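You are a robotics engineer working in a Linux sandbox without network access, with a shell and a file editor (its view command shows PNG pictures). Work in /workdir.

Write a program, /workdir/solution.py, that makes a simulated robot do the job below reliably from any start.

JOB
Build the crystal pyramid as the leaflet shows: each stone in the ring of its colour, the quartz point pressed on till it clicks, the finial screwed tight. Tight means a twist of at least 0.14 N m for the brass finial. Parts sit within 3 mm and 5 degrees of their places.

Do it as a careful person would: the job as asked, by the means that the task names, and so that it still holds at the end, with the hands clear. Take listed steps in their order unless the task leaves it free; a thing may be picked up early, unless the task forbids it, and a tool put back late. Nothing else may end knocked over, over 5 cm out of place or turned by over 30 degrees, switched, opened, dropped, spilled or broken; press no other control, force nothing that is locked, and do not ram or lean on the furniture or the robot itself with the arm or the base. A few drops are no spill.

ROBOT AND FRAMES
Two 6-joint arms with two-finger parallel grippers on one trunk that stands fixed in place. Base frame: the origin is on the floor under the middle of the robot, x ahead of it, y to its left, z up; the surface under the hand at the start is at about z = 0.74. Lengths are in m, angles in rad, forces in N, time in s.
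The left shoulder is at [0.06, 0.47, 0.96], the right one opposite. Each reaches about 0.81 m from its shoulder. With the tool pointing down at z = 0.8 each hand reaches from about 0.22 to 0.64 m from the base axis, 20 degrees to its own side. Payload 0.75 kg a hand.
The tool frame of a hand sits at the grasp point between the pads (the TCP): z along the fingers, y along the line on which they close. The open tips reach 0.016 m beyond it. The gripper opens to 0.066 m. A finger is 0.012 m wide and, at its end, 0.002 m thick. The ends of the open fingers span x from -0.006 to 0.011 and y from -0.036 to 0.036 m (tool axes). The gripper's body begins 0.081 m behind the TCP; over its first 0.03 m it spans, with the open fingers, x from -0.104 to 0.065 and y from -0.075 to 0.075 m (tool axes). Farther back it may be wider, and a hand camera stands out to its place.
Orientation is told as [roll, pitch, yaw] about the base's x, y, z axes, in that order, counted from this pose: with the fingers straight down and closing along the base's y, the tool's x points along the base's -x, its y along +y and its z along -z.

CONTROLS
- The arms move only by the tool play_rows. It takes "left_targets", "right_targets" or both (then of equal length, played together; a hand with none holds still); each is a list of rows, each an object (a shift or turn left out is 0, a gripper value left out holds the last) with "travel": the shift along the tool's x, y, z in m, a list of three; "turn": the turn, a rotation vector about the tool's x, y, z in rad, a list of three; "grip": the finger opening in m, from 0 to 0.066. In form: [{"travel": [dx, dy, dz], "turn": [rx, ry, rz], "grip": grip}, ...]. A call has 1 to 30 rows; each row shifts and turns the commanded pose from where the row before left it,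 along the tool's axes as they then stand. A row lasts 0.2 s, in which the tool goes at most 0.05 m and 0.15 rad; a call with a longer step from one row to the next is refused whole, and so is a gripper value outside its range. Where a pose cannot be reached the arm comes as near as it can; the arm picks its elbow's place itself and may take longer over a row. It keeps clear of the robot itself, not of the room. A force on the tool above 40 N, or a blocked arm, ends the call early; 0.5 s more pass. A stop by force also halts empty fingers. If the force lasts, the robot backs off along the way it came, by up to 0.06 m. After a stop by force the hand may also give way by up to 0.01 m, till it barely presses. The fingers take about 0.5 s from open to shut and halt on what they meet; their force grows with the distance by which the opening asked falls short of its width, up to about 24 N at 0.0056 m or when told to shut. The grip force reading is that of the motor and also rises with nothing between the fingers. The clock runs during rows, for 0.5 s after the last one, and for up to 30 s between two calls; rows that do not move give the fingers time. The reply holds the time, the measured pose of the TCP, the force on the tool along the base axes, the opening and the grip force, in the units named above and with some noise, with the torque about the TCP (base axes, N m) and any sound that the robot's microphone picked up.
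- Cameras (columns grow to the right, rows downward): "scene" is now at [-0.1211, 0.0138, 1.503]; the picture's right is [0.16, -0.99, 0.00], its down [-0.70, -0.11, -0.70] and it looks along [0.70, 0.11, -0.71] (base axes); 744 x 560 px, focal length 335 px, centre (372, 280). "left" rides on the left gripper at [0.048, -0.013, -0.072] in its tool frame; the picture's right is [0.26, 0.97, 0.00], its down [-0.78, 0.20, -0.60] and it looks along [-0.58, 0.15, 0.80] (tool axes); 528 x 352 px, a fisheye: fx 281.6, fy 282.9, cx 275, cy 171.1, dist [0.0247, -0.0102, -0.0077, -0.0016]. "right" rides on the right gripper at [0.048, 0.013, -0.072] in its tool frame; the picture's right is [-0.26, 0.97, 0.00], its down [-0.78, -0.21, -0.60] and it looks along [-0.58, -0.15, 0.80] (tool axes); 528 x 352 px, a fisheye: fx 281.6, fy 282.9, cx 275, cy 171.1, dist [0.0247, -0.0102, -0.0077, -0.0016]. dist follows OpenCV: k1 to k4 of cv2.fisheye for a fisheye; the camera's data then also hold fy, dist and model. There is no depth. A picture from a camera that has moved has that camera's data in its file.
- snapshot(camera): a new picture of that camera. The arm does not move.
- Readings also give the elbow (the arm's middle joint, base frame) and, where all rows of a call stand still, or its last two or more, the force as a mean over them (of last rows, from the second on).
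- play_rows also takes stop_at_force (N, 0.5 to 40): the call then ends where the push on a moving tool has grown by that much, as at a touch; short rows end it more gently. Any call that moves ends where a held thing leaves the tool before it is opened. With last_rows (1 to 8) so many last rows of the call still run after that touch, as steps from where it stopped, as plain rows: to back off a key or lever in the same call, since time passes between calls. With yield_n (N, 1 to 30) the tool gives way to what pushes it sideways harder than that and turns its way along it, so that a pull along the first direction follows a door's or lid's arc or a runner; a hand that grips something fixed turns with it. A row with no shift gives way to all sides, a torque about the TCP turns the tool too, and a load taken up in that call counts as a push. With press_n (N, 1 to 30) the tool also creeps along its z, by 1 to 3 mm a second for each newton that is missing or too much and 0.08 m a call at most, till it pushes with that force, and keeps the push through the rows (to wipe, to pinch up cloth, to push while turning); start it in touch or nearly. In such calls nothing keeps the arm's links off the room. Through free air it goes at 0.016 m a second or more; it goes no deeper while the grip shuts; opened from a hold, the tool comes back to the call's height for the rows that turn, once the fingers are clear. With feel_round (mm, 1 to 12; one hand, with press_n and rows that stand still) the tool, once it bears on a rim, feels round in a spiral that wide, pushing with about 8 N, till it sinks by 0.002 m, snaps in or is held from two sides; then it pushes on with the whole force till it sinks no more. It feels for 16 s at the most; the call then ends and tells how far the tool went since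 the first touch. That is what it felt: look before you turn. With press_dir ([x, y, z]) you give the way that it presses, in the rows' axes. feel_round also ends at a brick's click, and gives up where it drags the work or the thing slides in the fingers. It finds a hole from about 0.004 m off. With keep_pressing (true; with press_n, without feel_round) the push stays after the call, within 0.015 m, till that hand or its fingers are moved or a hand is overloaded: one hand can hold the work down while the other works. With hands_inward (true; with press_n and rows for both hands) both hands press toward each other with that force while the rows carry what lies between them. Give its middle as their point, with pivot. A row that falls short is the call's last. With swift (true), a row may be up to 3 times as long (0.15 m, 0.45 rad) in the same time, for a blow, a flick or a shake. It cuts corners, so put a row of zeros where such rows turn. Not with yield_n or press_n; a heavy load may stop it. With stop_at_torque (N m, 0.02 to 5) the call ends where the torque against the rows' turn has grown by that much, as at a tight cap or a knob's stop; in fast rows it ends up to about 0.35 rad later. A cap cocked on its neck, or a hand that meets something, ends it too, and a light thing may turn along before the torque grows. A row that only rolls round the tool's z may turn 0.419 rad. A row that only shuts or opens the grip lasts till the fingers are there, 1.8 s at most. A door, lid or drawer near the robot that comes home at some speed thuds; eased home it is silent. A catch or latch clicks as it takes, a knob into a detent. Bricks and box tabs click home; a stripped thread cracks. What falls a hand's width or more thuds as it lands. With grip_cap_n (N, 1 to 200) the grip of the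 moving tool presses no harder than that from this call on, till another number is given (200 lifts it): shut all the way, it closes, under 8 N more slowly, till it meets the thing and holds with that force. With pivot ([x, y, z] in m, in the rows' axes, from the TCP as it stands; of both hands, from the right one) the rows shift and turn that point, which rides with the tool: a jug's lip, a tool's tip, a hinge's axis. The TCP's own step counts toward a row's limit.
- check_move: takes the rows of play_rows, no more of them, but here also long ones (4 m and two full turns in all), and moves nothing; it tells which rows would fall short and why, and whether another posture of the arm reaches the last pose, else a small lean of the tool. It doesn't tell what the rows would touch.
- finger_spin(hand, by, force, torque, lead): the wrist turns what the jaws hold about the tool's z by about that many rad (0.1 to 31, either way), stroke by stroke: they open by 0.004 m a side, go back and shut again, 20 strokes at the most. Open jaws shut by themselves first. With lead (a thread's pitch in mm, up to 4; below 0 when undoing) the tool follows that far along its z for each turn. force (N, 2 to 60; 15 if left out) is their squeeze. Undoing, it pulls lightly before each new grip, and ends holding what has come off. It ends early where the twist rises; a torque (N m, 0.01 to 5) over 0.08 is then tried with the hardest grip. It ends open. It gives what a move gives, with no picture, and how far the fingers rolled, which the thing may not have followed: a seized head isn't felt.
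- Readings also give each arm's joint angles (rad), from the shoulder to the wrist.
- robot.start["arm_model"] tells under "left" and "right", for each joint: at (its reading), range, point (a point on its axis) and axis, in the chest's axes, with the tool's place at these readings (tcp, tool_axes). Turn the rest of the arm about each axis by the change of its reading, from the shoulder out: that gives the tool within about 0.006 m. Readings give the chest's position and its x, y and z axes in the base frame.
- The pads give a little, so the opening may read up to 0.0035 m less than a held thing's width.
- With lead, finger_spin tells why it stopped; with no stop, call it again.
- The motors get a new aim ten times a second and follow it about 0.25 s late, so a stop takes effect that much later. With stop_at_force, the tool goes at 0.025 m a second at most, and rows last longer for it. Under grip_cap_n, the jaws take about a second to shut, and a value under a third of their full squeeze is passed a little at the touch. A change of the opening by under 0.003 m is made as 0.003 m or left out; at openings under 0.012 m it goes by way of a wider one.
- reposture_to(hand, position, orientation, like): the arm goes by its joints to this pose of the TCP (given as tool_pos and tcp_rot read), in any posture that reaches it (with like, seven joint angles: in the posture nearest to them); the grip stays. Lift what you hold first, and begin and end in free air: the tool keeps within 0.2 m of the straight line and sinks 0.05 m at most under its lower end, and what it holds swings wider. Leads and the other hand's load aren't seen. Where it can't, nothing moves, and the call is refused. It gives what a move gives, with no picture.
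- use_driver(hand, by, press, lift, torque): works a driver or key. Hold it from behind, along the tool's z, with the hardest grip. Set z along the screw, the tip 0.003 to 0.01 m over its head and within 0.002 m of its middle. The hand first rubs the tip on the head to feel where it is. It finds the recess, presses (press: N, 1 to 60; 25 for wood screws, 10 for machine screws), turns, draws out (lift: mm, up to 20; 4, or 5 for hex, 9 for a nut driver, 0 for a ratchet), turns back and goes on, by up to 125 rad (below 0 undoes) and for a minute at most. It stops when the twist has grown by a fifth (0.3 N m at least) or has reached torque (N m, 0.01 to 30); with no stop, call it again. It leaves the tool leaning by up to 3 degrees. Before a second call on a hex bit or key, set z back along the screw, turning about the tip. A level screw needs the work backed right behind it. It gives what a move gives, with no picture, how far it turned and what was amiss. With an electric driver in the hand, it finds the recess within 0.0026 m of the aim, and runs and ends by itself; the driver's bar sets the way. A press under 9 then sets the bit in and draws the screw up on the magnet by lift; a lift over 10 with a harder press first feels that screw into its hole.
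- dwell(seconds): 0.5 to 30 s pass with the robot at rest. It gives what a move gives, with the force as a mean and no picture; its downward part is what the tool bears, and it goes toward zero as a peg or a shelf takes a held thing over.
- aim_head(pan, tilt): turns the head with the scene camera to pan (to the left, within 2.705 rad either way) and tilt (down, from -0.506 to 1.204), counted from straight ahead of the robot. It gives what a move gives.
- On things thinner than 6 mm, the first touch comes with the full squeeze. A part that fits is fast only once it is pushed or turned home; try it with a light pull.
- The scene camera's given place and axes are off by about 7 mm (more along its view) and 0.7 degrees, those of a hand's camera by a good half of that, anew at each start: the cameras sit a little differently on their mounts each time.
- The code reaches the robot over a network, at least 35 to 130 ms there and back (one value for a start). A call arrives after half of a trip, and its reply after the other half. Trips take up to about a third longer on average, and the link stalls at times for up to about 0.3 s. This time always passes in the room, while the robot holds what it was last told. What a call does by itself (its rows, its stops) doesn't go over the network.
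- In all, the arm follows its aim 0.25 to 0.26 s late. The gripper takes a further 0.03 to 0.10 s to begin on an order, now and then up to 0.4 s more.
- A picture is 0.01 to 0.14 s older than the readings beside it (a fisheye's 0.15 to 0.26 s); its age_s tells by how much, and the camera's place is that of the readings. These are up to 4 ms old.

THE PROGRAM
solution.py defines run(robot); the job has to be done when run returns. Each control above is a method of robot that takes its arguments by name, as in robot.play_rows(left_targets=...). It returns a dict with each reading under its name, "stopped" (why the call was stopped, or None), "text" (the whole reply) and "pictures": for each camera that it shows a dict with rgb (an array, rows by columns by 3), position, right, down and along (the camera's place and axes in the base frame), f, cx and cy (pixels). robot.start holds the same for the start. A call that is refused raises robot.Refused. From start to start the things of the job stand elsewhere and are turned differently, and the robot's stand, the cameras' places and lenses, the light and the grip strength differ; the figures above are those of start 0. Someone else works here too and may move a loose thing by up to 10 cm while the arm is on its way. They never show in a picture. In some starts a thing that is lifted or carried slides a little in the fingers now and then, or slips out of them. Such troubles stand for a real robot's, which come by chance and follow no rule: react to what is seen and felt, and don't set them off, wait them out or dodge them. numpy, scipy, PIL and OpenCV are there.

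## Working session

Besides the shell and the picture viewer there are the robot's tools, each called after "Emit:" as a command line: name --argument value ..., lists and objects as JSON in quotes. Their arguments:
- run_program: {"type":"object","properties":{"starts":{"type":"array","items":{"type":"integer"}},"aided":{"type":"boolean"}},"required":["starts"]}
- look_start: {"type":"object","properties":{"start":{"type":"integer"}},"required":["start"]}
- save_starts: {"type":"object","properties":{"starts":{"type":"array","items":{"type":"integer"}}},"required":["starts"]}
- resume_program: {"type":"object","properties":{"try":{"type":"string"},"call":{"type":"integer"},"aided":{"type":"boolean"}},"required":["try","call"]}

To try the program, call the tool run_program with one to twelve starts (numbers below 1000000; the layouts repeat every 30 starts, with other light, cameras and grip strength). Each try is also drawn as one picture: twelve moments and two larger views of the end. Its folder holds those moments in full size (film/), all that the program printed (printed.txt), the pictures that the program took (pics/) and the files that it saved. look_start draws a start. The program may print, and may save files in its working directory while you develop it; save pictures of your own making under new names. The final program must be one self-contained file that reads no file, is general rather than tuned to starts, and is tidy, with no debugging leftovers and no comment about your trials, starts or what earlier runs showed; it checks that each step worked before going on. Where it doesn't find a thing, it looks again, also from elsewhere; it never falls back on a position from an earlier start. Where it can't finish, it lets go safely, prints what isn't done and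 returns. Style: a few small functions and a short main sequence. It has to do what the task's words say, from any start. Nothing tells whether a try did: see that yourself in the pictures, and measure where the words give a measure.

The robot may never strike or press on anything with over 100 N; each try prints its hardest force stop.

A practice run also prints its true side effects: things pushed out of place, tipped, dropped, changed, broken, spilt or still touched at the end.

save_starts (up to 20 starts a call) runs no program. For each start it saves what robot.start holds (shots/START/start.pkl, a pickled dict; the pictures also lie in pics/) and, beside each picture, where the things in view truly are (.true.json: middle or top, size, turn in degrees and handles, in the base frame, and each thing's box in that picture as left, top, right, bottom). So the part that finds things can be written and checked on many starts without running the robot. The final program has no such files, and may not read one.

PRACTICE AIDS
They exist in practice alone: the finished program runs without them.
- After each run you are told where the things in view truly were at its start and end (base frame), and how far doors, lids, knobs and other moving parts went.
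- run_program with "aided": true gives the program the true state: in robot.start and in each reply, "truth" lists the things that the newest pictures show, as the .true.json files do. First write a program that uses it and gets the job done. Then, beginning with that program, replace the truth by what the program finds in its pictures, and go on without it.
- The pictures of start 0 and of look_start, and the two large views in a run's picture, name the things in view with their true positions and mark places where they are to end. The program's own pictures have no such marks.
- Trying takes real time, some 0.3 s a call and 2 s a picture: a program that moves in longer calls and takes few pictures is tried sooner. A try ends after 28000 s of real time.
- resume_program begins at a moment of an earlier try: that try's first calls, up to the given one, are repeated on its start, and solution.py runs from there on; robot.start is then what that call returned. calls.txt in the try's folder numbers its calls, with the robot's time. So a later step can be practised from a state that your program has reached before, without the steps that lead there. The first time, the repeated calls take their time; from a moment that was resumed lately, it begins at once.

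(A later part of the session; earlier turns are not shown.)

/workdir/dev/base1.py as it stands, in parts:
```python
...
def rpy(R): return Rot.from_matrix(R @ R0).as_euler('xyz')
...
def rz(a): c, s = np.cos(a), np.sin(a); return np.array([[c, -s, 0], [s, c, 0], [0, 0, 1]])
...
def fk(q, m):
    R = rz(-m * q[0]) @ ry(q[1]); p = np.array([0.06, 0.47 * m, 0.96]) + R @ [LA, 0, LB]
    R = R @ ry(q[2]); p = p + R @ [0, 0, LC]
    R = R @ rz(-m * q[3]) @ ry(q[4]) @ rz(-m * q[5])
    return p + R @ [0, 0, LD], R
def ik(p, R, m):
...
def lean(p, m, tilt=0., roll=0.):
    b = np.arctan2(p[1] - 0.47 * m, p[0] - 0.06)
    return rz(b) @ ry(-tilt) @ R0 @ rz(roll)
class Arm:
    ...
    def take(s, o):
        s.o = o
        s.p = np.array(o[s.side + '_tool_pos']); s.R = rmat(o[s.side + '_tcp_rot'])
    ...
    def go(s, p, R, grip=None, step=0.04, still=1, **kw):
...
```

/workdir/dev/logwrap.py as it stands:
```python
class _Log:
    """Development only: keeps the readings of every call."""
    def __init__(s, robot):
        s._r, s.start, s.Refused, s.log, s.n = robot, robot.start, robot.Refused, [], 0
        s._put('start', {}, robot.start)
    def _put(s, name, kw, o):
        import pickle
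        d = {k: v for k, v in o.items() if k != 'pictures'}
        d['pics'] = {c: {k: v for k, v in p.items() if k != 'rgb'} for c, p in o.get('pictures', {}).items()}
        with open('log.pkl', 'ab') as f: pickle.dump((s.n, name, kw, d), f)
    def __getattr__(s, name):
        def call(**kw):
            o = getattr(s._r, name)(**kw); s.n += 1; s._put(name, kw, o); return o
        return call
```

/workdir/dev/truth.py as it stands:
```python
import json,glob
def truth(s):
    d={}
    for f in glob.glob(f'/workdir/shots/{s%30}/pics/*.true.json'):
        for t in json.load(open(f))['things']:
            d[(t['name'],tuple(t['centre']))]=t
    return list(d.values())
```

View /tmp/a.png

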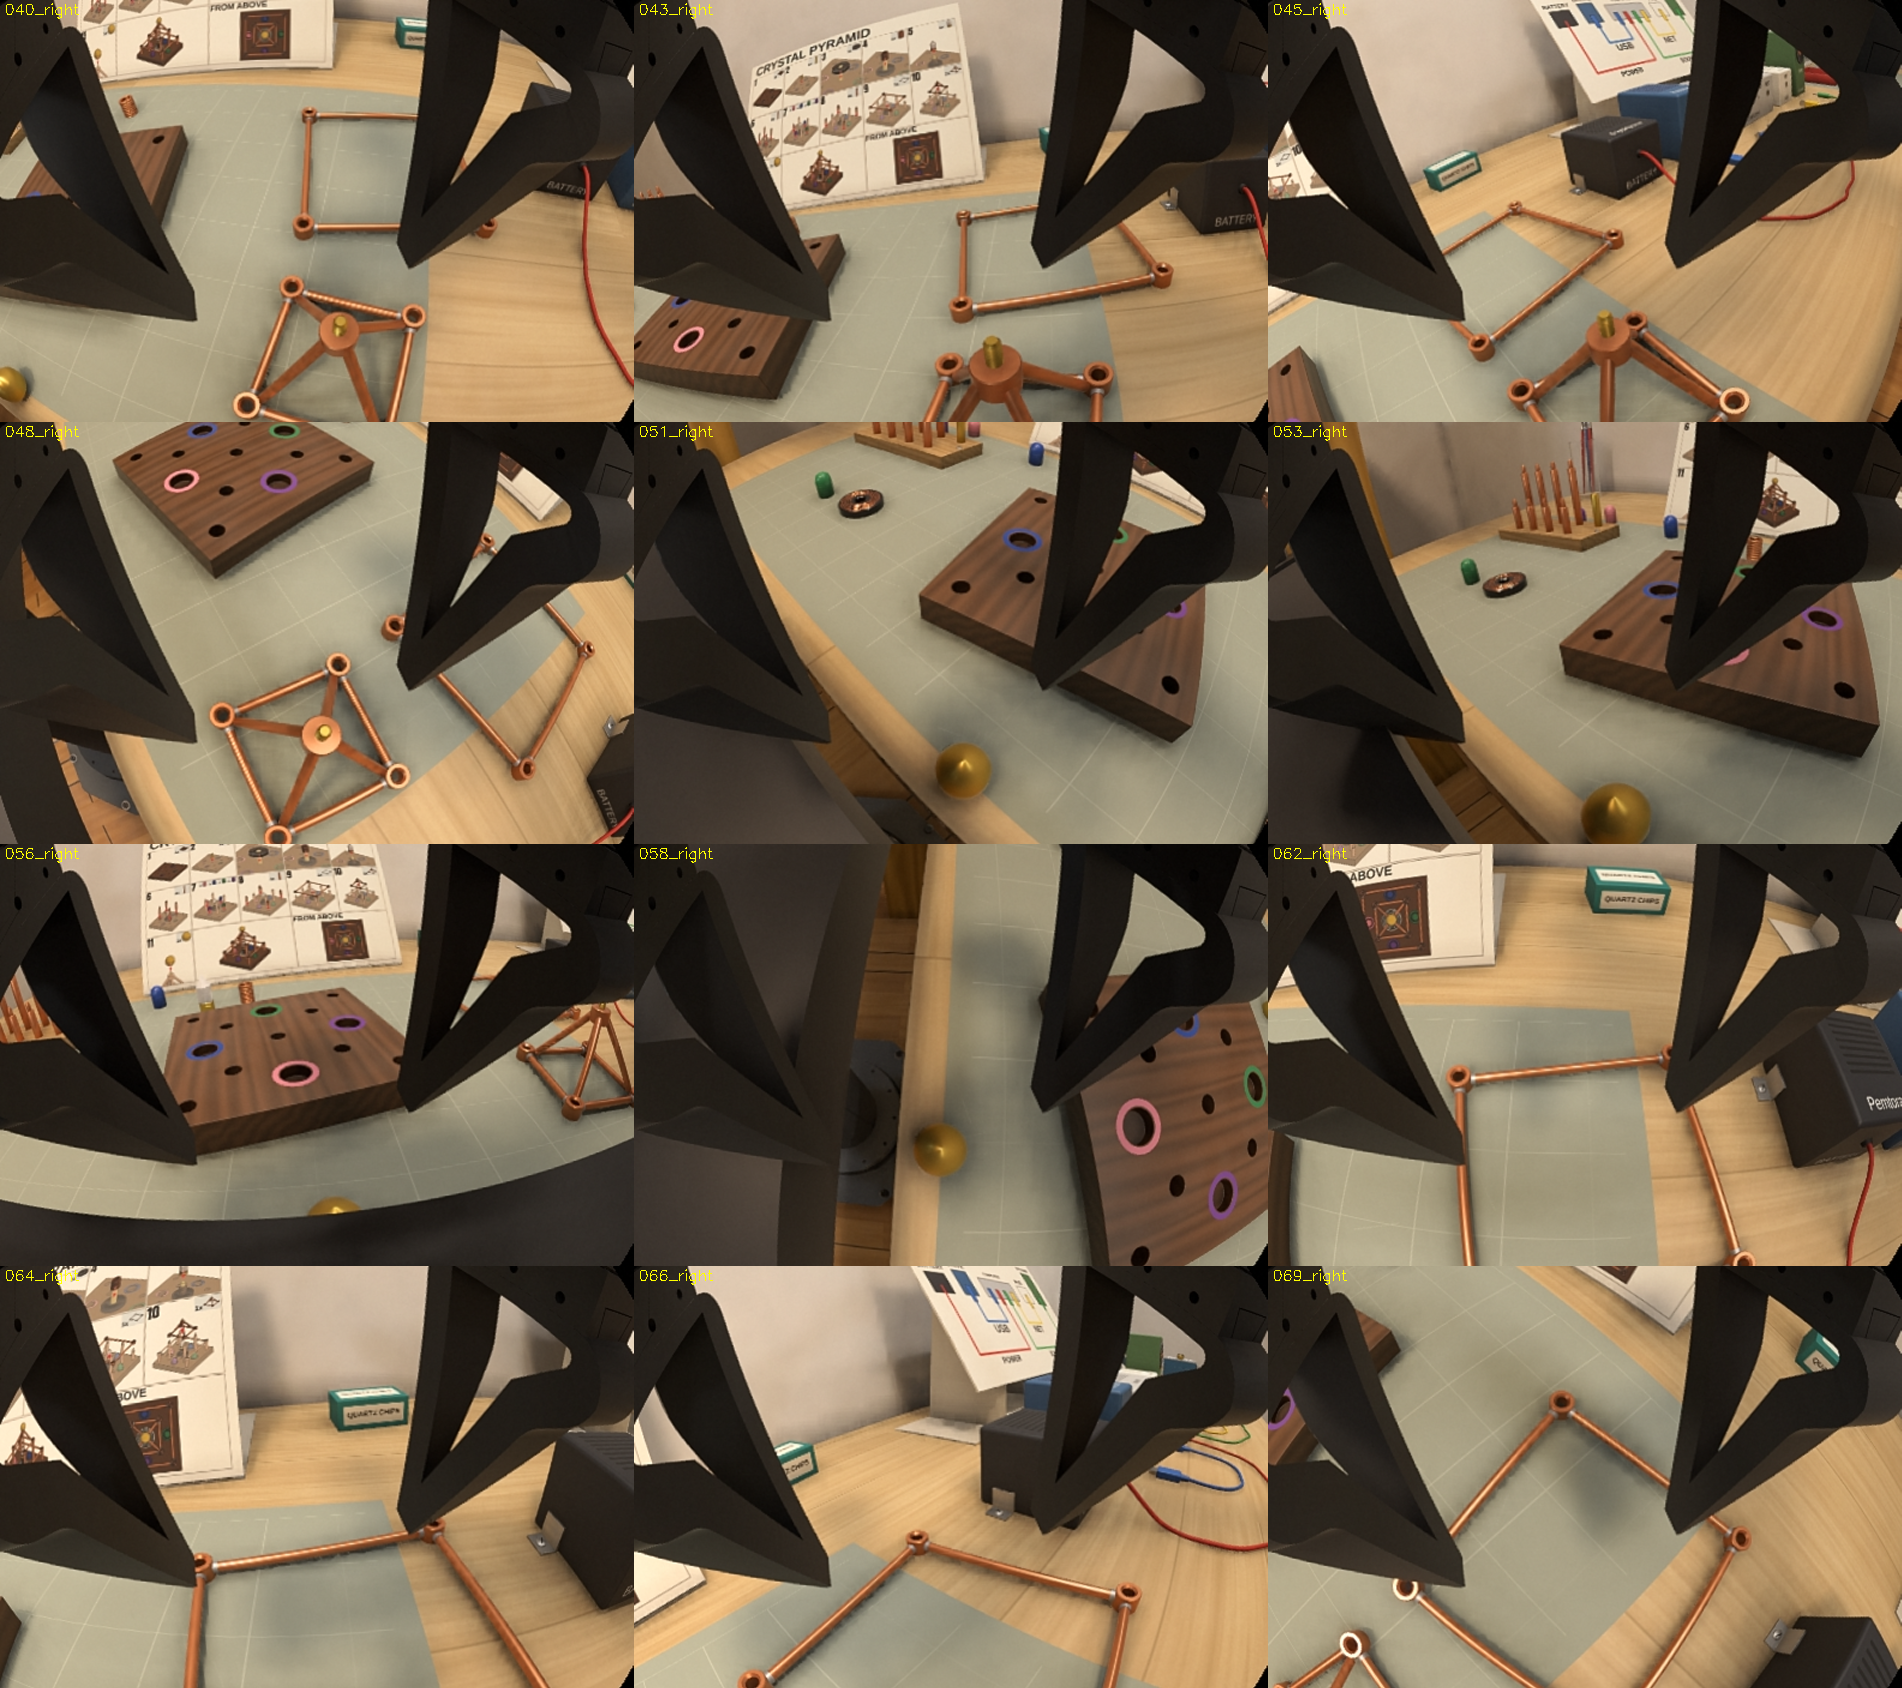

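View /tmp/b.png

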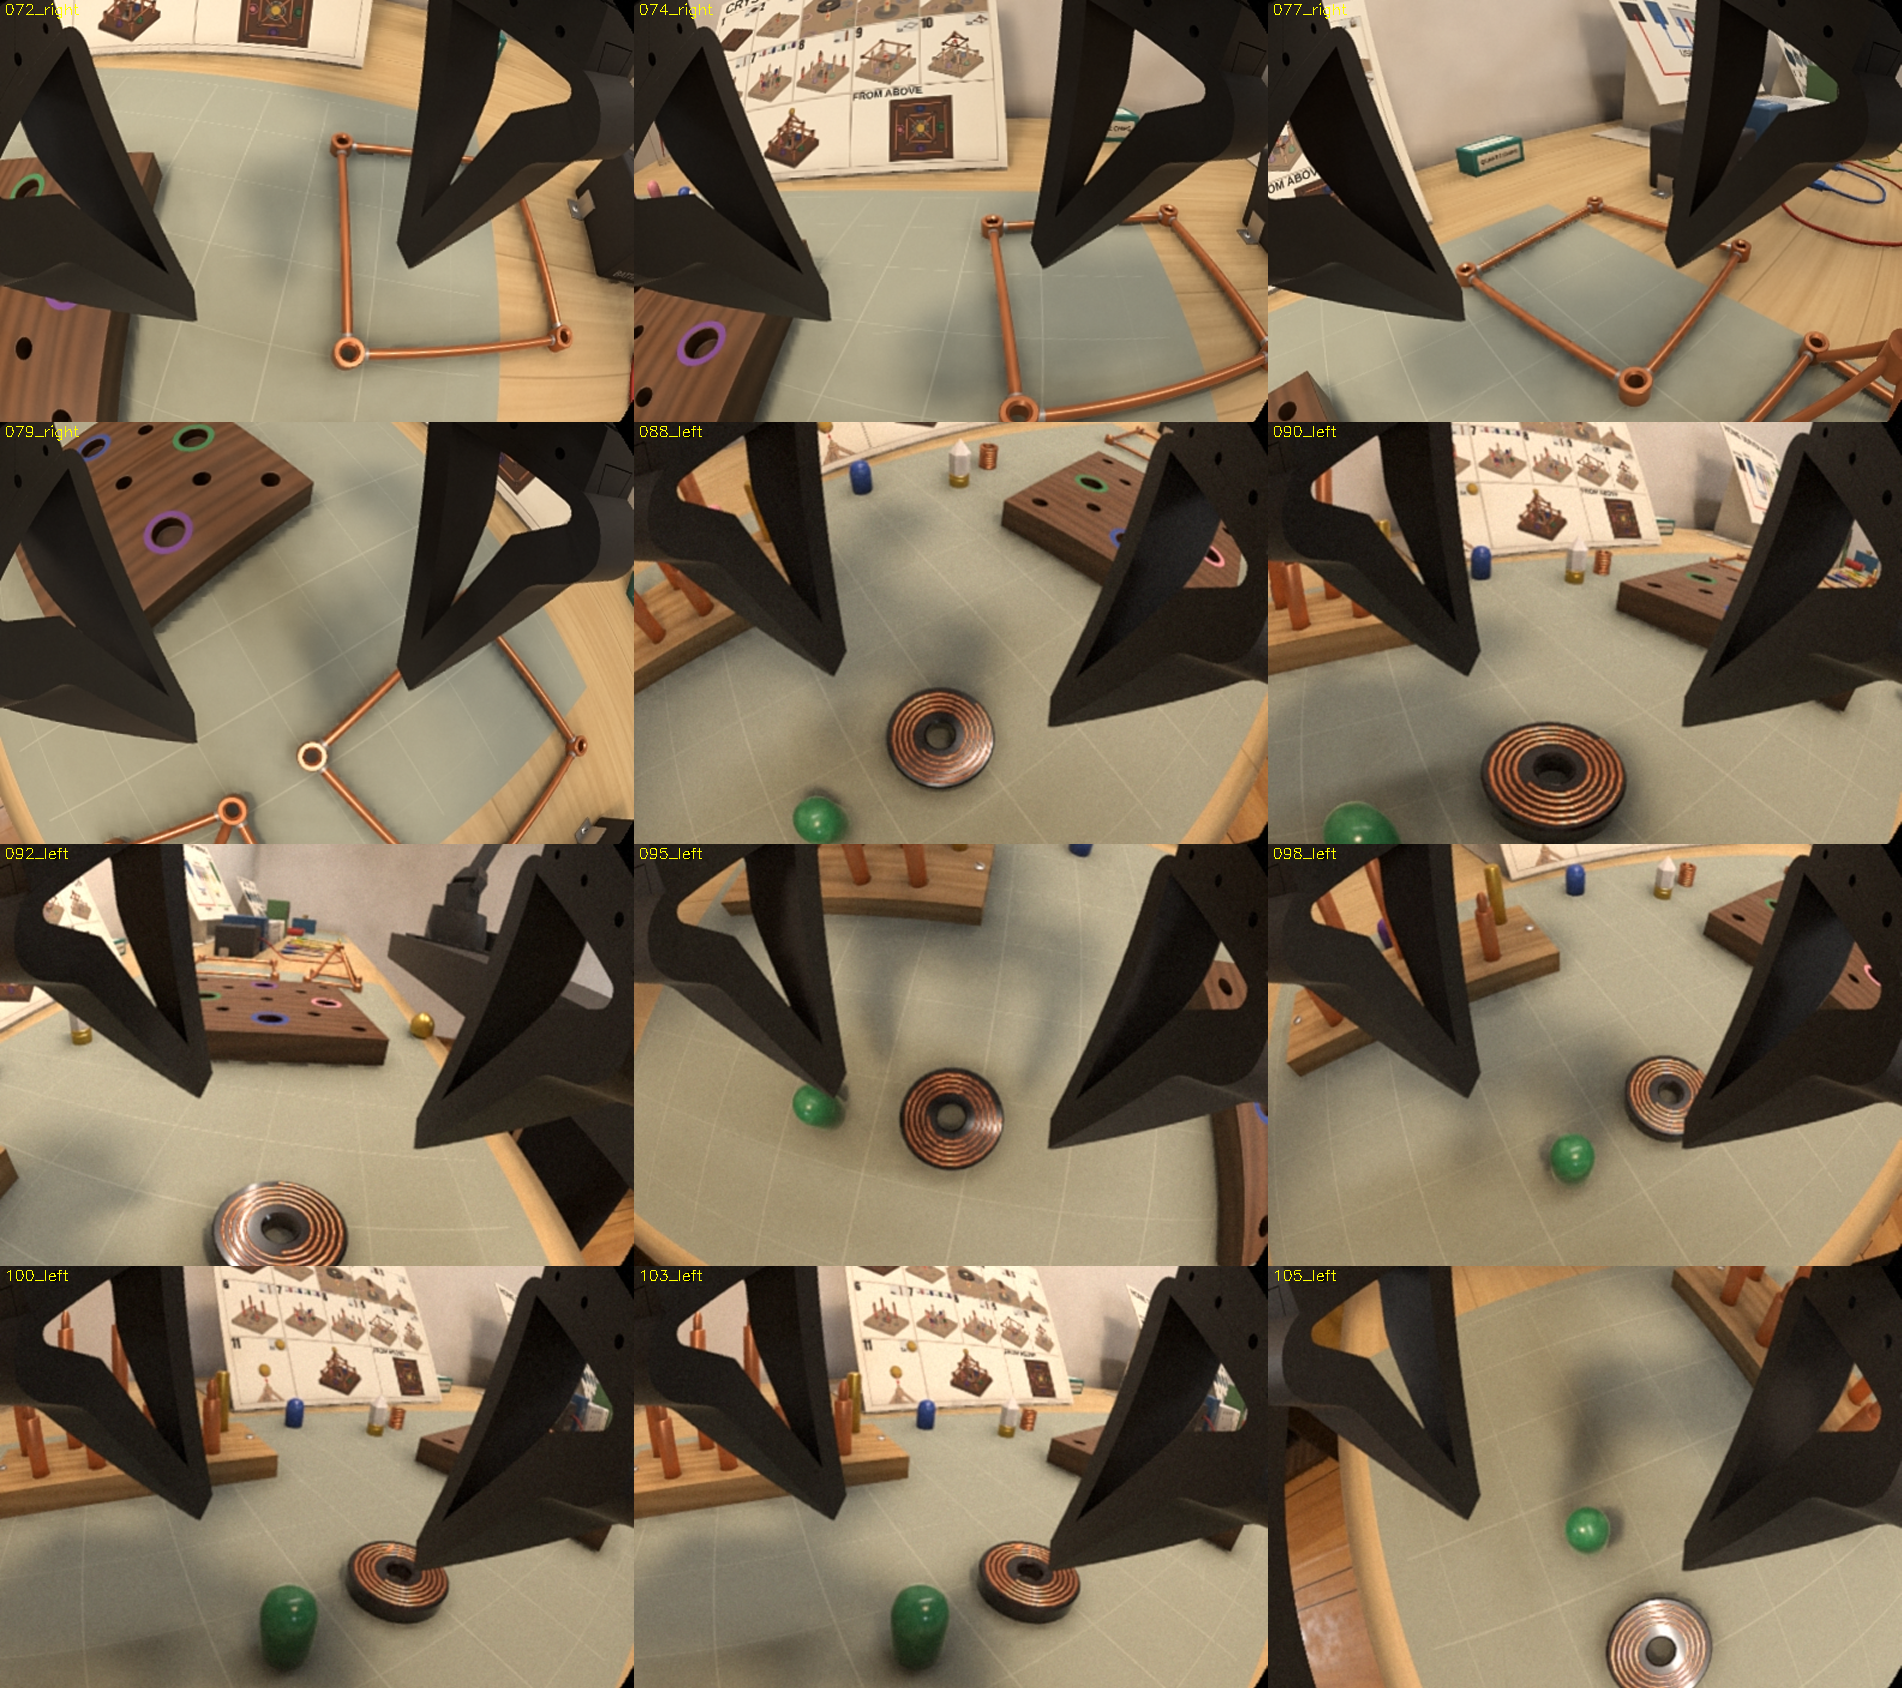

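View /tmp/c.png

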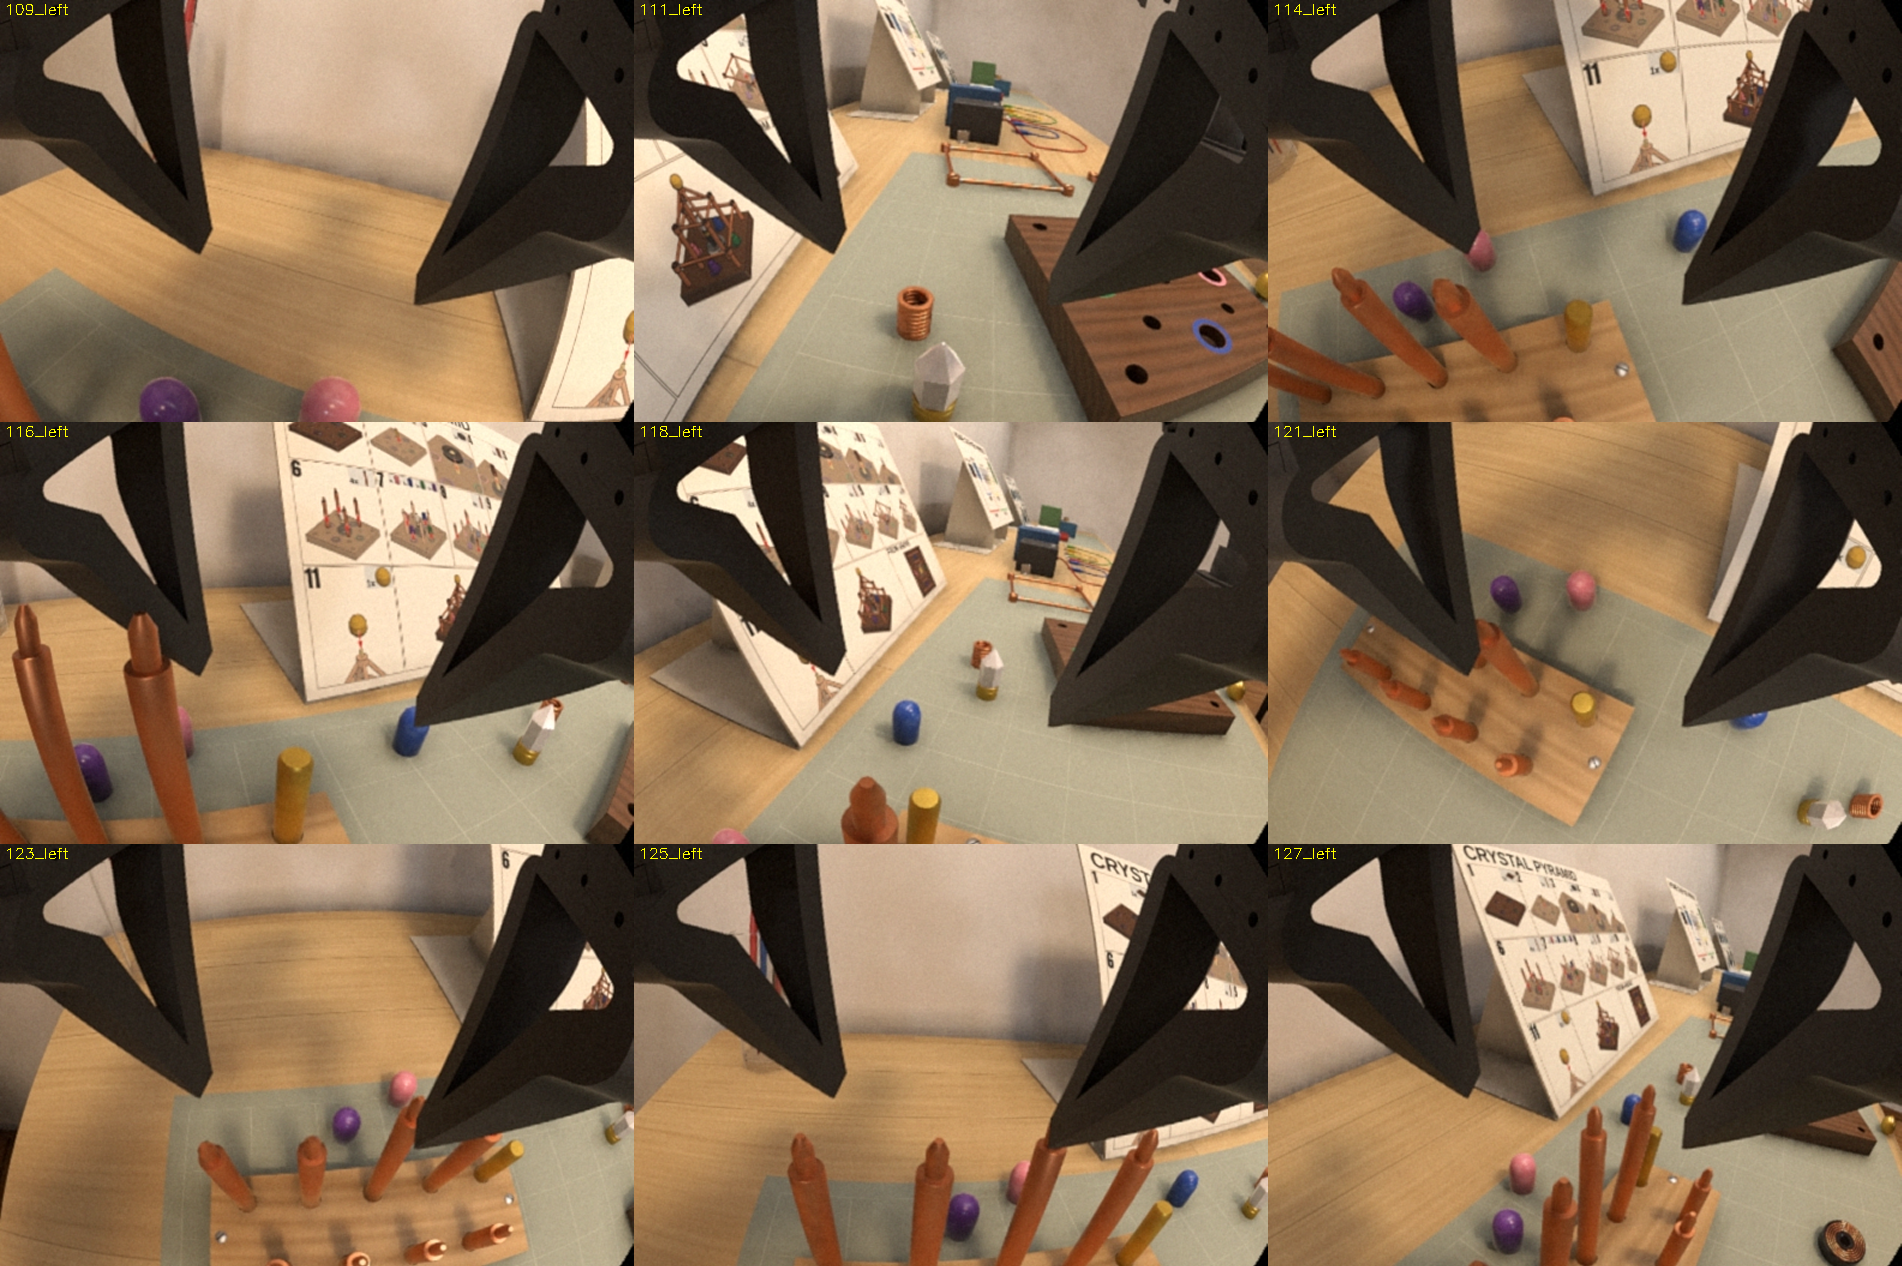

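```bash
cd /workdir; cat > dev/exp2.py <<'EOF'
rv = lambda R: cv2.Rodrigues(R)[0].ravel()
def note(*a):
    with open('notes.txt', 'a') as f: print(*a, file=f)
def play(A, Q, still=0, **kw):
    rows = []
    for q in Q:
        p, R = fk(q, A.m); rows.append(dict(travel=(A.cR.T @ (p - A.cp)).tolist(), turn=rv(A.cR.T @ R).tolist())); A.cp, A.cR = p, R
    o = A.r.play_rows(left_targets=rows + [{}] * still, **kw); A.take(o)
    with open('q.txt', 'a') as f: print(A.tag, o['t'], *np.round(Q[-1], 5), *np.round(ik(A.p, A.R, 1), 5), *o['left_ft_force'], file=f)
    return o
def run(robot):
    robot = _Log(robot)
    L, Rr = Arm(robot, 'left'), Arm(robot, 'right')
    Rr.go([0.28, -0.42, 1.05], lean([0.28, -0.42], -1))
    p = np.array([0.40, 0.15, 0.93]); R = lean(p, 1, 0, .5); q = ik(p, R, 1)
    L.go(p, R)
    amp = np.array([.4, 1, 1, .5, .6, .6])
    L.tag = 0
    for a in list(range(0, 36, 3)) + list(range(36, -36, -3)) + list(range(-36, 37, 3)): play(L, [q + amp * a * 1e-3])
    L.tag = 1
    for a in (26, 16, 6, -4, -14, -24, -34, -34, -34, -35, -36, -37, -38, -39, -40, 0, 1, 2, 3, 4, 4, 4, -30, -31, -32, -33): play(L, [q + amp * a * 1e-3])
    L.tag = 2
    amp = np.array([.008, .02, .018, .01, .012, .01])
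    for it in range(4):
        play(L, [q + amp * a * (-1) ** it for a in (0, 1.3, -1.15, 1, -.9, .8, -.7, .55, -.4, 0)])
    p = np.array([0.30, 0.45, 0.80]); R = lean(p, 1)
    L.go(p + [0, 0, .13], R, grip=0.0, still=3); L.go(p, R)
    def tell(tag, o):
        L.take(o); note(tag, np.round((L.p - p) * 1e3, 1), o['stopped'], o['left_ft_force'], o['t'], [(k, v) for k, v in o.items() if k not in KEYS and 'allow' not in k and 'right' not in k])
    KEYS = set(L.o) - {'left_mean force'}
    tell('start', L.o)
    for f in (4, 8):
        tell('stop_at_force', robot.play_rows(left_targets=[dict(travel=[0, 0, .004])] * 18, stop_at_force=f))
        tell('still', robot.play_rows(left_targets=[{}] * 2))
        tell('up30', robot.play_rows(left_targets=[dict(travel=[0, 0, -.01])] * 5 + [dict(travel=[0, 0, .005])] * 4))
    tell('repost', robot.reposture_to(hand='left', position=(p + [0, 0, .03]).tolist(), orientation=rpy(R).tolist()))
    tell('down', robot.play_rows(left_targets=[dict(travel=[0, 0, .005])] * 6))
    tell('down', robot.play_rows(left_targets=[dict(travel=[0, 0, .005])] * 5))
    tell('press', robot.play_rows(left_targets=[{}] * 12, press_n=6))
    tell('still', robot.play_rows(left_targets=[{}] * 2))
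    tell('up30', robot.play_rows(left_targets=[dict(travel=[0, 0, -.01])] * 5 + [dict(travel=[0, 0, .005])] * 4))
    for k in range(12): tell('down4', robot.play_rows(left_targets=[dict(travel=[0, 0, .004 if k else .016])]))
    tell('up', robot.play_rows(left_targets=[dict(travel=[0, 0, -.02])] * 5))
EOF
cat dev/base1.py dev/logwrap.py dev/exp2.py > solution.py
python3 - <<'EOF'
import sys; sys.path.insert(0,'dev')
from truth import truth
import numpy as np
for s in range(30):
    T=truth(s); d=min(np.hypot(t['centre'][0]-.30,t['centre'][1]-.45) for t in T)
    print(s,round(d,2),end='; ')
EOF
```

```text
0 0.09; 1 0.25; 2 0.2; 3 0.16; 4 0.26; 5 0.07; 6 0.18; 7 0.11; 8 0.18; 9 0.1; 10 0.12; 11 0.14; 12 0.11; 13 0.05; 14 0.03; 15 0.11; 16 0.14; 17 0.18; 18 0.09; 19 0.17; 20 0.05; 21 0.21; 22 0.17; 23 0.16; 24 0.02; 25 0.11; 26 0.19; 27 0.26; 28 0.27; 29 0.16; 
```

Emit:
run_program --starts '[6,26,29]'

```text
start 6: the program ran to its end; ended at 125 s after 120 calls; force stops 3, the hardest at 52 N; side effects: none; picture: runs/009_start6/film.png
truly, at the start (base frame, m): walnut plinth middle [0.457, -0.006, 0.753], turned -84.0 degrees; tall copper post middle [0.532, 0.365, 0.803], turned -90.0 degrees; tall copper post middle [0.532, 0.325, 0.803], turned -90.0 degrees; tall copper post middle [0.532, 0.285, 0.803], turned -90.0 degrees; tall copper post middle [0.532, 0.245, 0.803], turned -90.0 degrees; short copper post middle [0.488, 0.345, 0.778], turned -90.0 degrees; short copper post middle [0.488, 0.305, 0.778], turned -90.0 degrees; short copper post middle [0.488, 0.265, 0.778], turned -90.0 degrees; short copper post middle [0.488, 0.225, 0.778], turned -90.0 degrees; brass spindle middle [0.532, 0.205, 0.776], turned -90.0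 degrees; black spiral disc middle [0.298, 0.015, 0.745], turned -35.0 degrees; copper coil middle [0.598, -0.081, 0.752], turned -42.0 degrees; purple stone middle [0.685, 0.244, 0.755], turned -124.0 degrees; green stone middle [0.335, 0.27, 0.755], turned 18.0 degrees; blue stone middle [0.38, 0.216, 0.755], turned -54.0 degrees; pink stone middle [0.581, 0.299, 0.755], turned -104.0 degrees
truly, at the end (base frame, m): walnut plinth middle [0.457, -0.006, 0.753], turned -84.0 degrees; tall copper post middle [0.532, 0.365, 0.803], turned -90.0 degrees; tall copper post middle [0.532, 0.325, 0.803], turned -90.0 degrees; tall copper post middle [0.532, 0.285, 0.803], turned -90.0 degrees; tall copper post middle [0.532, 0.245, 0.803], turned -90.0 degrees; short copper post middle [0.488, 0.345, 0.778], turned -90.0 degrees; short copper post middle [0.488, 0.305, 0.778], turned -90.0 degrees; short copper post middle [0.488, 0.265, 0.778], turned -90.0 degrees; short copper post middle [0.488, 0.225, 0.778], turned -90.0 degrees; brass spindle middle [0.532, 0.205, 0.776], turned -90.0 degrees; black spiral disc middle [0.298, 0.015, 0.745], turned -35.0 degrees; copper coil middle [0.598, -0.081, 0.752], turned -42.0 degrees; purple stone middle [0.685, 0.244, 0.755], turned -124.0 degrees; green stone middle [0.335, 0.27, 0.755], turned 18.0 degrees; blue stone middle [0.38, 0.216, 0.755], turned -54.0 degrees; pink stone middle [0.581, 0.299, 0.755], turned -104.0 degrees

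start 26: the program ran to its end; ended at 122 s after 120 calls; force stops 3, the hardest at 51 N; side effects: none; picture: runs/009_start26/film.png
truly, at the start (base frame, m): walnut plinth middle [0.498, 0.09, 0.753], turned -80.0 degrees; tall copper post middle [0.582, 0.415, 0.803], turned -90.0 degrees; tall copper post middle [0.582, 0.375, 0.803], turned -90.0 degrees; tall copper post middle [0.582, 0.335, 0.803], turned -90.0 degrees; tall copper post middle [0.582, 0.295, 0.803], turned -90.0 degrees; short copper post middle [0.538, 0.395, 0.778], turned -90.0 degrees; short copper post middle [0.538, 0.355, 0.778], turned -90.0 degrees; short copper post middle [0.538, 0.315, 0.778], turned -90.0 degrees; short copper post middle [0.538, 0.275, 0.778], turned -90.0 degrees; brass spindle middle [0.582, 0.255, 0.776], turned -90.0 degrees; black spiral disc middle [0.441, 0.321, 0.745], turned -173.0 degrees; copper coil middle [0.412, -0.33, 0.752], turned -114.0 degrees; purple stone middle [0.373, 0.253, 0.755], turned -87.0 degrees; green stone middle [0.608, -0.05, 0.755], turned -77.0 degrees; blue stone middle [0.645, 0.231, 0.755], turned -116.0 degrees; pink stone middle [0.352, 0.069, 0.755], turned -178.0 degrees
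truly, at the end (base frame, m): walnut plinth middle [0.498, 0.09, 0.753], turned -80.0 degrees; tall copper post middle [0.582, 0.415, 0.803], turned -90.0 degrees; tall copper post middle [0.582, 0.375, 0.803], turned -90.0 degrees; tall copper post middle [0.582, 0.335, 0.803], turned -90.0 degrees; tall copper post middle [0.582, 0.295, 0.803], turned -90.0 degrees; short copper post middle [0.538, 0.395, 0.778], turned -90.0 degrees; short copper post middle [0.538, 0.355, 0.778], turned -90.0 degrees; short copper post middle [0.538, 0.315, 0.778], turned -90.0 degrees; short copper post middle [0.538, 0.275, 0.778], turned -90.0 degrees; brass spindle middle [0.582, 0.255, 0.776], turned -90.0 degrees; black spiral disc middle [0.441, 0.321, 0.745], turned -173.0 degrees; copper coil middle [0.412, -0.33, 0.752], turned -114.0 degrees; purple stone middle [0.373, 0.253, 0.755], turned -87.0 degrees; green stone middle [0.608, -0.05, 0.755], turned -77.0 degrees; blue stone middle [0.645, 0.231, 0.755], turned -116.0 degrees; pink stone middle [0.352, 0.069, 0.755], turned -178.0 degrees

start 29: the program ran to its end; ended at 124 s after 120 calls; force stops 3, the hardest at 46 N; side effects: none; picture: runs/009_start29/film.png
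truly, at the start (base frame, m): walnut plinth middle [0.573, 0.108, 0.753], turned -133.0 degrees; tall copper post middle [0.632, 0.465, 0.803], turned -90.0 degrees; tall copper post middle [0.632, 0.425, 0.803], turned -90.0 degrees; tall copper post middle [0.632, 0.385, 0.803], turned -90.0 degrees; tall copper post middle [0.632, 0.345, 0.803], turned -90.0 degrees; short copper post middle [0.588, 0.445, 0.778], turned -90.0 degrees; short copper post middle [0.588, 0.405, 0.778], turned -90.0 degrees; short copper post middle [0.588, 0.365, 0.778], turned -90.0 degrees; short copper post middle [0.588, 0.325, 0.778], turned -90.0 degrees; brass spindle middle [0.632, 0.305, 0.776], turned -90.0 degrees; black spiral disc middle [0.392, 0.319, 0.745], turned 57.0 degrees; copper coil middle [0.583, -0.146, 0.752], turned -51.0 degrees; purple stone middle [0.348, 0.232, 0.755], turned -54.0 degrees; green stone middle [0.492, 0.367, 0.755], turned 132.0 degrees; blue stone middle [0.471, 0.287, 0.755], turned 113.0 degrees; pink stone middle [0.532, 0.539, 0.755], turned 117.0 degrees
truly, at the end (base frame, m): walnut plinth middle [0.573, 0.108, 0.753], turned -133.0 degrees; tall copper post middle [0.632, 0.465, 0.803], turned -90.0 degrees; tall copper post middle [0.632, 0.425, 0.803], turned -90.0 degrees; tall copper post middle [0.632, 0.385, 0.803], turned -90.0 degrees; tall copper post middle [0.632, 0.345, 0.803], turned -90.0 degrees; short copper post middle [0.588, 0.445, 0.778], turned -90.0 degrees; short copper post middle [0.588, 0.405, 0.778], turned -90.0 degrees; short copper post middle [0.588, 0.365, 0.778], turned -90.0 degrees; short copper post middle [0.588, 0.325, 0.778], turned -90.0 degrees; brass spindle middle [0.632,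 0.305, 0.776], turned -90.0 degrees; black spiral disc middle [0.392, 0.319, 0.745], turned 57.0 degrees; copper coil middle [0.583, -0.146, 0.752], turned -51.0 degrees; purple stone middle [0.348, 0.232, 0.755], turned -54.0 degrees; green stone middle [0.492, 0.367, 0.755], turned 132.0 degrees; blue stone middle [0.471, 0.287, 0.755], turned 113.0 degrees; pink stone middle [0.532, 0.539, 0.755], turned 117.0 degrees
```

```bash
cd /workdir; cut -c1-230 runs/009_start6/notes.txt; cat > dev/plot.py <<'EOF'
import numpy as np, cv2
def plot(panels,out,cols=3,w=520,h=360):
    ims=[]
    for title,series in panels:
        im=np.full((h,w,3),255,'u1'); X=np.concatenate([s[0] for s in series]); Y=np.concatenate([s[1] for s in series])
        x0,x1,y0,y1=X.min(),X.max()+1e-9,Y.min(),Y.max()+1e-9
        f=lambda x,y:(int(45+(x-x0)/(x1-x0)*(w-55)),int(h-25-(y-y0)/(y1-y0)*(h-50)))
        for lo,hi,ax in((x0,x1,0),(y0,y1,1)):
            st=10**np.floor(np.log10((hi-lo)/4)); st*=[k for k in(1,2,5,10) if (hi-lo)/(st*k)<=10][0]
            for v in np.arange(np.ceil(lo/st),hi/st)*st:
                a,b=(f(v,y0),f(v,y1)) if ax==0 else (f(x0,v),f(x1,v)); cv2.line(im,a,b,(215,215,215),1)
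                cv2.putText(im,'%g'%round(v,6),(a[0]-10,h-8) if ax==0 else (2,a[1]+4),0,.38,(0,0,0),1)
        for k,(x,y) in enumerate(series):
            c=[(200,0,0),(0,0,220),(0,150,0),(0,140,220),(180,0,180),(120,120,0),(80,80,80)][k%7]; P=[f(a,b) for a,b in zip(x,y)]
            for a,b in zip(P,P[1:]): cv2.line(im,a,b,c,1,cv2.LINE_AA)
            for a in P: cv2.circle(im,a,2,c,-1)
        cv2.putText(im,title,(50,15),0,.5,(0,0,0),1); ims.append(im)
    while len(ims)%cols: ims.append(ims[0]*0+255)
    cv2.imwrite(out,np.vstack([np.hstack(ims[i:i+cols]) for i in range(0,len(ims),cols)]))
EOF
python3 - <<'EOF'
import sys; sys.path.insert(0,'dev')
from plot import *
D=[np.loadtxt(f'runs/009_start{s}/q.txt') for s in (6,26,29)]
P=[]
for j in range(6):
    ser=[]
    for d in D[:2]:
        q0=d[0,2+j]
        for tag in (0,1): e=d[d[:,0]==tag]; ser.append(((e[:,2+j]-q0)*1e3,(e[:,8+j]-q0)*1e3))
    P.append((f'J{j+1}',ser))
plot(P,'/tmp/p.png',3,600,480)
for d in D: e=d[d[:,0]==2]; print(np.round((e[:,8:14]-e[:,2:8])*1e3,1).tolist())
EOF
```

```text
start [ 2.9 -2.5  2.6] None [-0.3, -0.8, 1.7] 89.4 []
stop_at_force [  3.6  -2.9 -44.9] stopped in row 14 (left hand): the force on the tool changed by as much as was asked; the commanded pose now lies on the row's line, as far along as the tool got [0.1, 0.8, 8.0] 92.9 [('stopped in
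still [  3.5  -2.9 -44.9] None [2.2, -1.4, 5.2] 93.9 [('left_mean force', [0.77, -0.69, 6.03])]
up30 [  1.5  -2.7 -11.9] None [-0.4, -0.2, 2.6] 96.2 []
stop_at_force [  2.8  -2.8 -44.9] stopped in row 10 (left hand): the force on the tool changed by as much as was asked; the commanded pose now lies on the row's line, as far along as the tool got [-0.8, -0.7, 7.6] 98.9 [('stopped 
still [  2.8  -2.8 -44.9] None [0.2, -0.6, 5.5] 99.9 [('left_mean force', [0.25, -0.44, 6.42])]
up30 [  2.9  -2.5 -12.9] None [0.6, -0.3, 1.5] 102.2 []
repost [-5.9 -0.3 23.3] None [0.1, 0.1, -2.2] 103.3 []
down [-1.2  0.   0.1] None [0.5, 0.4, 2.4] 105.0 []
down [ -0.8   0.4 -25.2] None [0.4, 0.5, 0.4] 106.6 []
press [ -1.    0.6 -41.6] None [0.7, -0.9, 1.6] 109.6 [('left_mean force', [0.62, 0.12, 1.68])]
still [ -1.2   0.6 -41.7] None [-0.1, -0.5, 1.8] 110.6 [('left_mean force', [0.15, 0.04, 1.68])]
up30 [ -2.    1.1 -11.8] None [0.7, -0.3, 0.7] 113.0 []
down4 [ -1.3   1.2 -27. ] None [0.9, -0.6, 1.4] 113.8 []
down4 [ -1.1   1.1 -31.4] None [-0.2, -0.7, 1.7] 114.6 []
down4 [ -1.1   1.  -35.3] None [0.3, -0.1, 3.1] 115.3 []
down4 [ -1.3   1.2 -38.9] None [1.2, -0.8, 1.4] 116.1 []
down4 [ -1.9   1.2 -43. ] None [0.0, -0.7, 2.4] 116.9 []
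down4 [ -1.2   1.3 -45.1] None [-3.7, 2.3, 21.5] 117.7 []
down4 [ -1.8  -3.8 -44.9] stopped in row 1 (left hand): the force on the tool passed its limit at 52 N (the readings are from after the stop); the commanded pose is now the measured one [-1.1, -5.6, 6.0] 118.7 [('stops so far', '1
down4 [ -1.2  -0.4 -45.2] None [-5.9, -0.3, 23.0] 119.5 [('stops so far', '1, the hardest at 52 N')]
down4 [ -1.4  -0.5 -45. ] stopped in row 1 (left hand): the force on the tool passed its limit at 48 N (the readings are from after the stop); the commanded pose is now the measured one [-2.0, -0.9, 6.2] 120.5 [('stops so far', '2
down4 [ -1.1  -0.3 -45.2] None [-7.0, -1.4, 28.2] 121.3 [('stops so far', '2, the hardest at 52 N')]
down4 [ -1.4  -0.5 -45. ] stopped in row 1 (left hand): the force on the tool passed its limit at 47 N (the readings are from after the stop); the commanded pose is now the measured one [-1.7, -0.1, 6.3] 122.4 [('stops so far', '3
down4 [ -1.2  -0.4 -45.1] None [-5.6, 0.1, 24.1] 123.2 [('stops so far', '3, the hardest at 52 N')]
up [-5.  -0.6 47. ] None [0.5, 0.5, -1.3] 124.8 [('stops so far', '3, the hardest at 52 N')]
[[-0.3, 9.1, -8.5, -1.7, 6.5, 0.2], [0.4, 8.2, -7.7, -2.7, 8.3, -0.8], [1.1, 7.4, 1.2, -1.3, 2.1, 1.6], [1.3, 4.7, -10.0, -3.4, 11.4, 6.3]]
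[[1.2, 9.0, -6.6, -1.6, 4.7, 1.7], [1.3, 6.6, -2.6, -4.1, 7.5, 4.5], [0.7, 14.9, -6.0, -1.9, 5.0, 1.3], [-1.4, 8.8, -4.3, -0.4, 6.6, 0.9]]
[[1.3, 7.1, -4.9, -10.8, 2.3, 3.3], [2.9, 5.6, 0.7, -10.6, 4.1, 3.8], [-0.2, 7.6, 2.3, -12.0, 0.8, 1.0], [-1.1, 5.2, 1.7, -9.6, 1.7, 3.5]]
```

View /tmp/p.png

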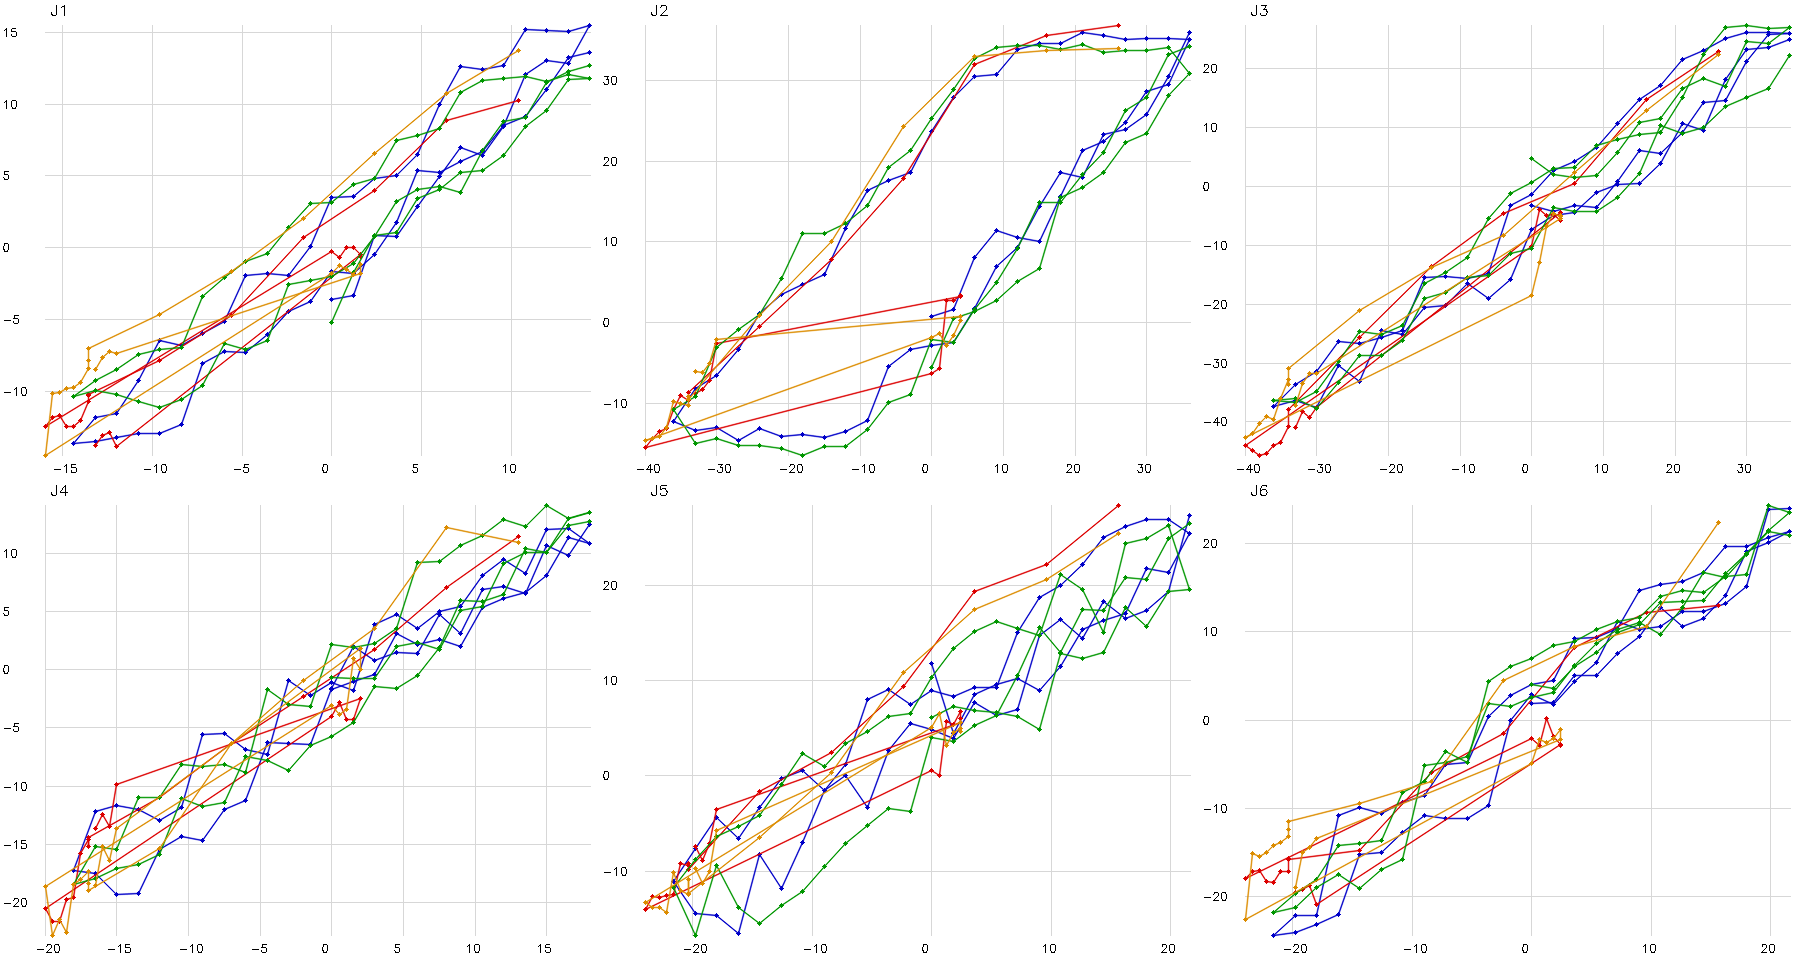

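```bash
cd /workdir; python3 - <<'EOF'
import sys; sys.path.insert(0,'dev')
from plot import *; from base1 import *
D=[np.loadtxt(f'runs/009_start{s}/q.txt') for s in (6,26,29)]
P=[]
b=rz(np.arctan2(.15-.47,.4-.06))
E=[]
for d in D:
    e=[]
    for r in d:
        p0,R0_=fk(r[2:8],1); p1,R1=fk(r[8:14],1); e.append(np.r_[b.T@(p1-p0),b.T@Rot.from_matrix(R1@R0_.T).as_rotvec()]*1e3)
    E.append(np.array(e))
for j,n in enumerate(['radial','tang','z','rot r','rot t','rot z']): P.append((n,[(np.arange(len(e)),e[:,j]) for e in E]))
for j in range(6): P.append((f'J{j+1} lag',[(np.arange(len(d)),(d[:,8+j]-d[:,2+j])*1e3) for d in D]))
plot(P,'/tmp/p.png',3,620,330)
EOF
```

```text
(no output)
```

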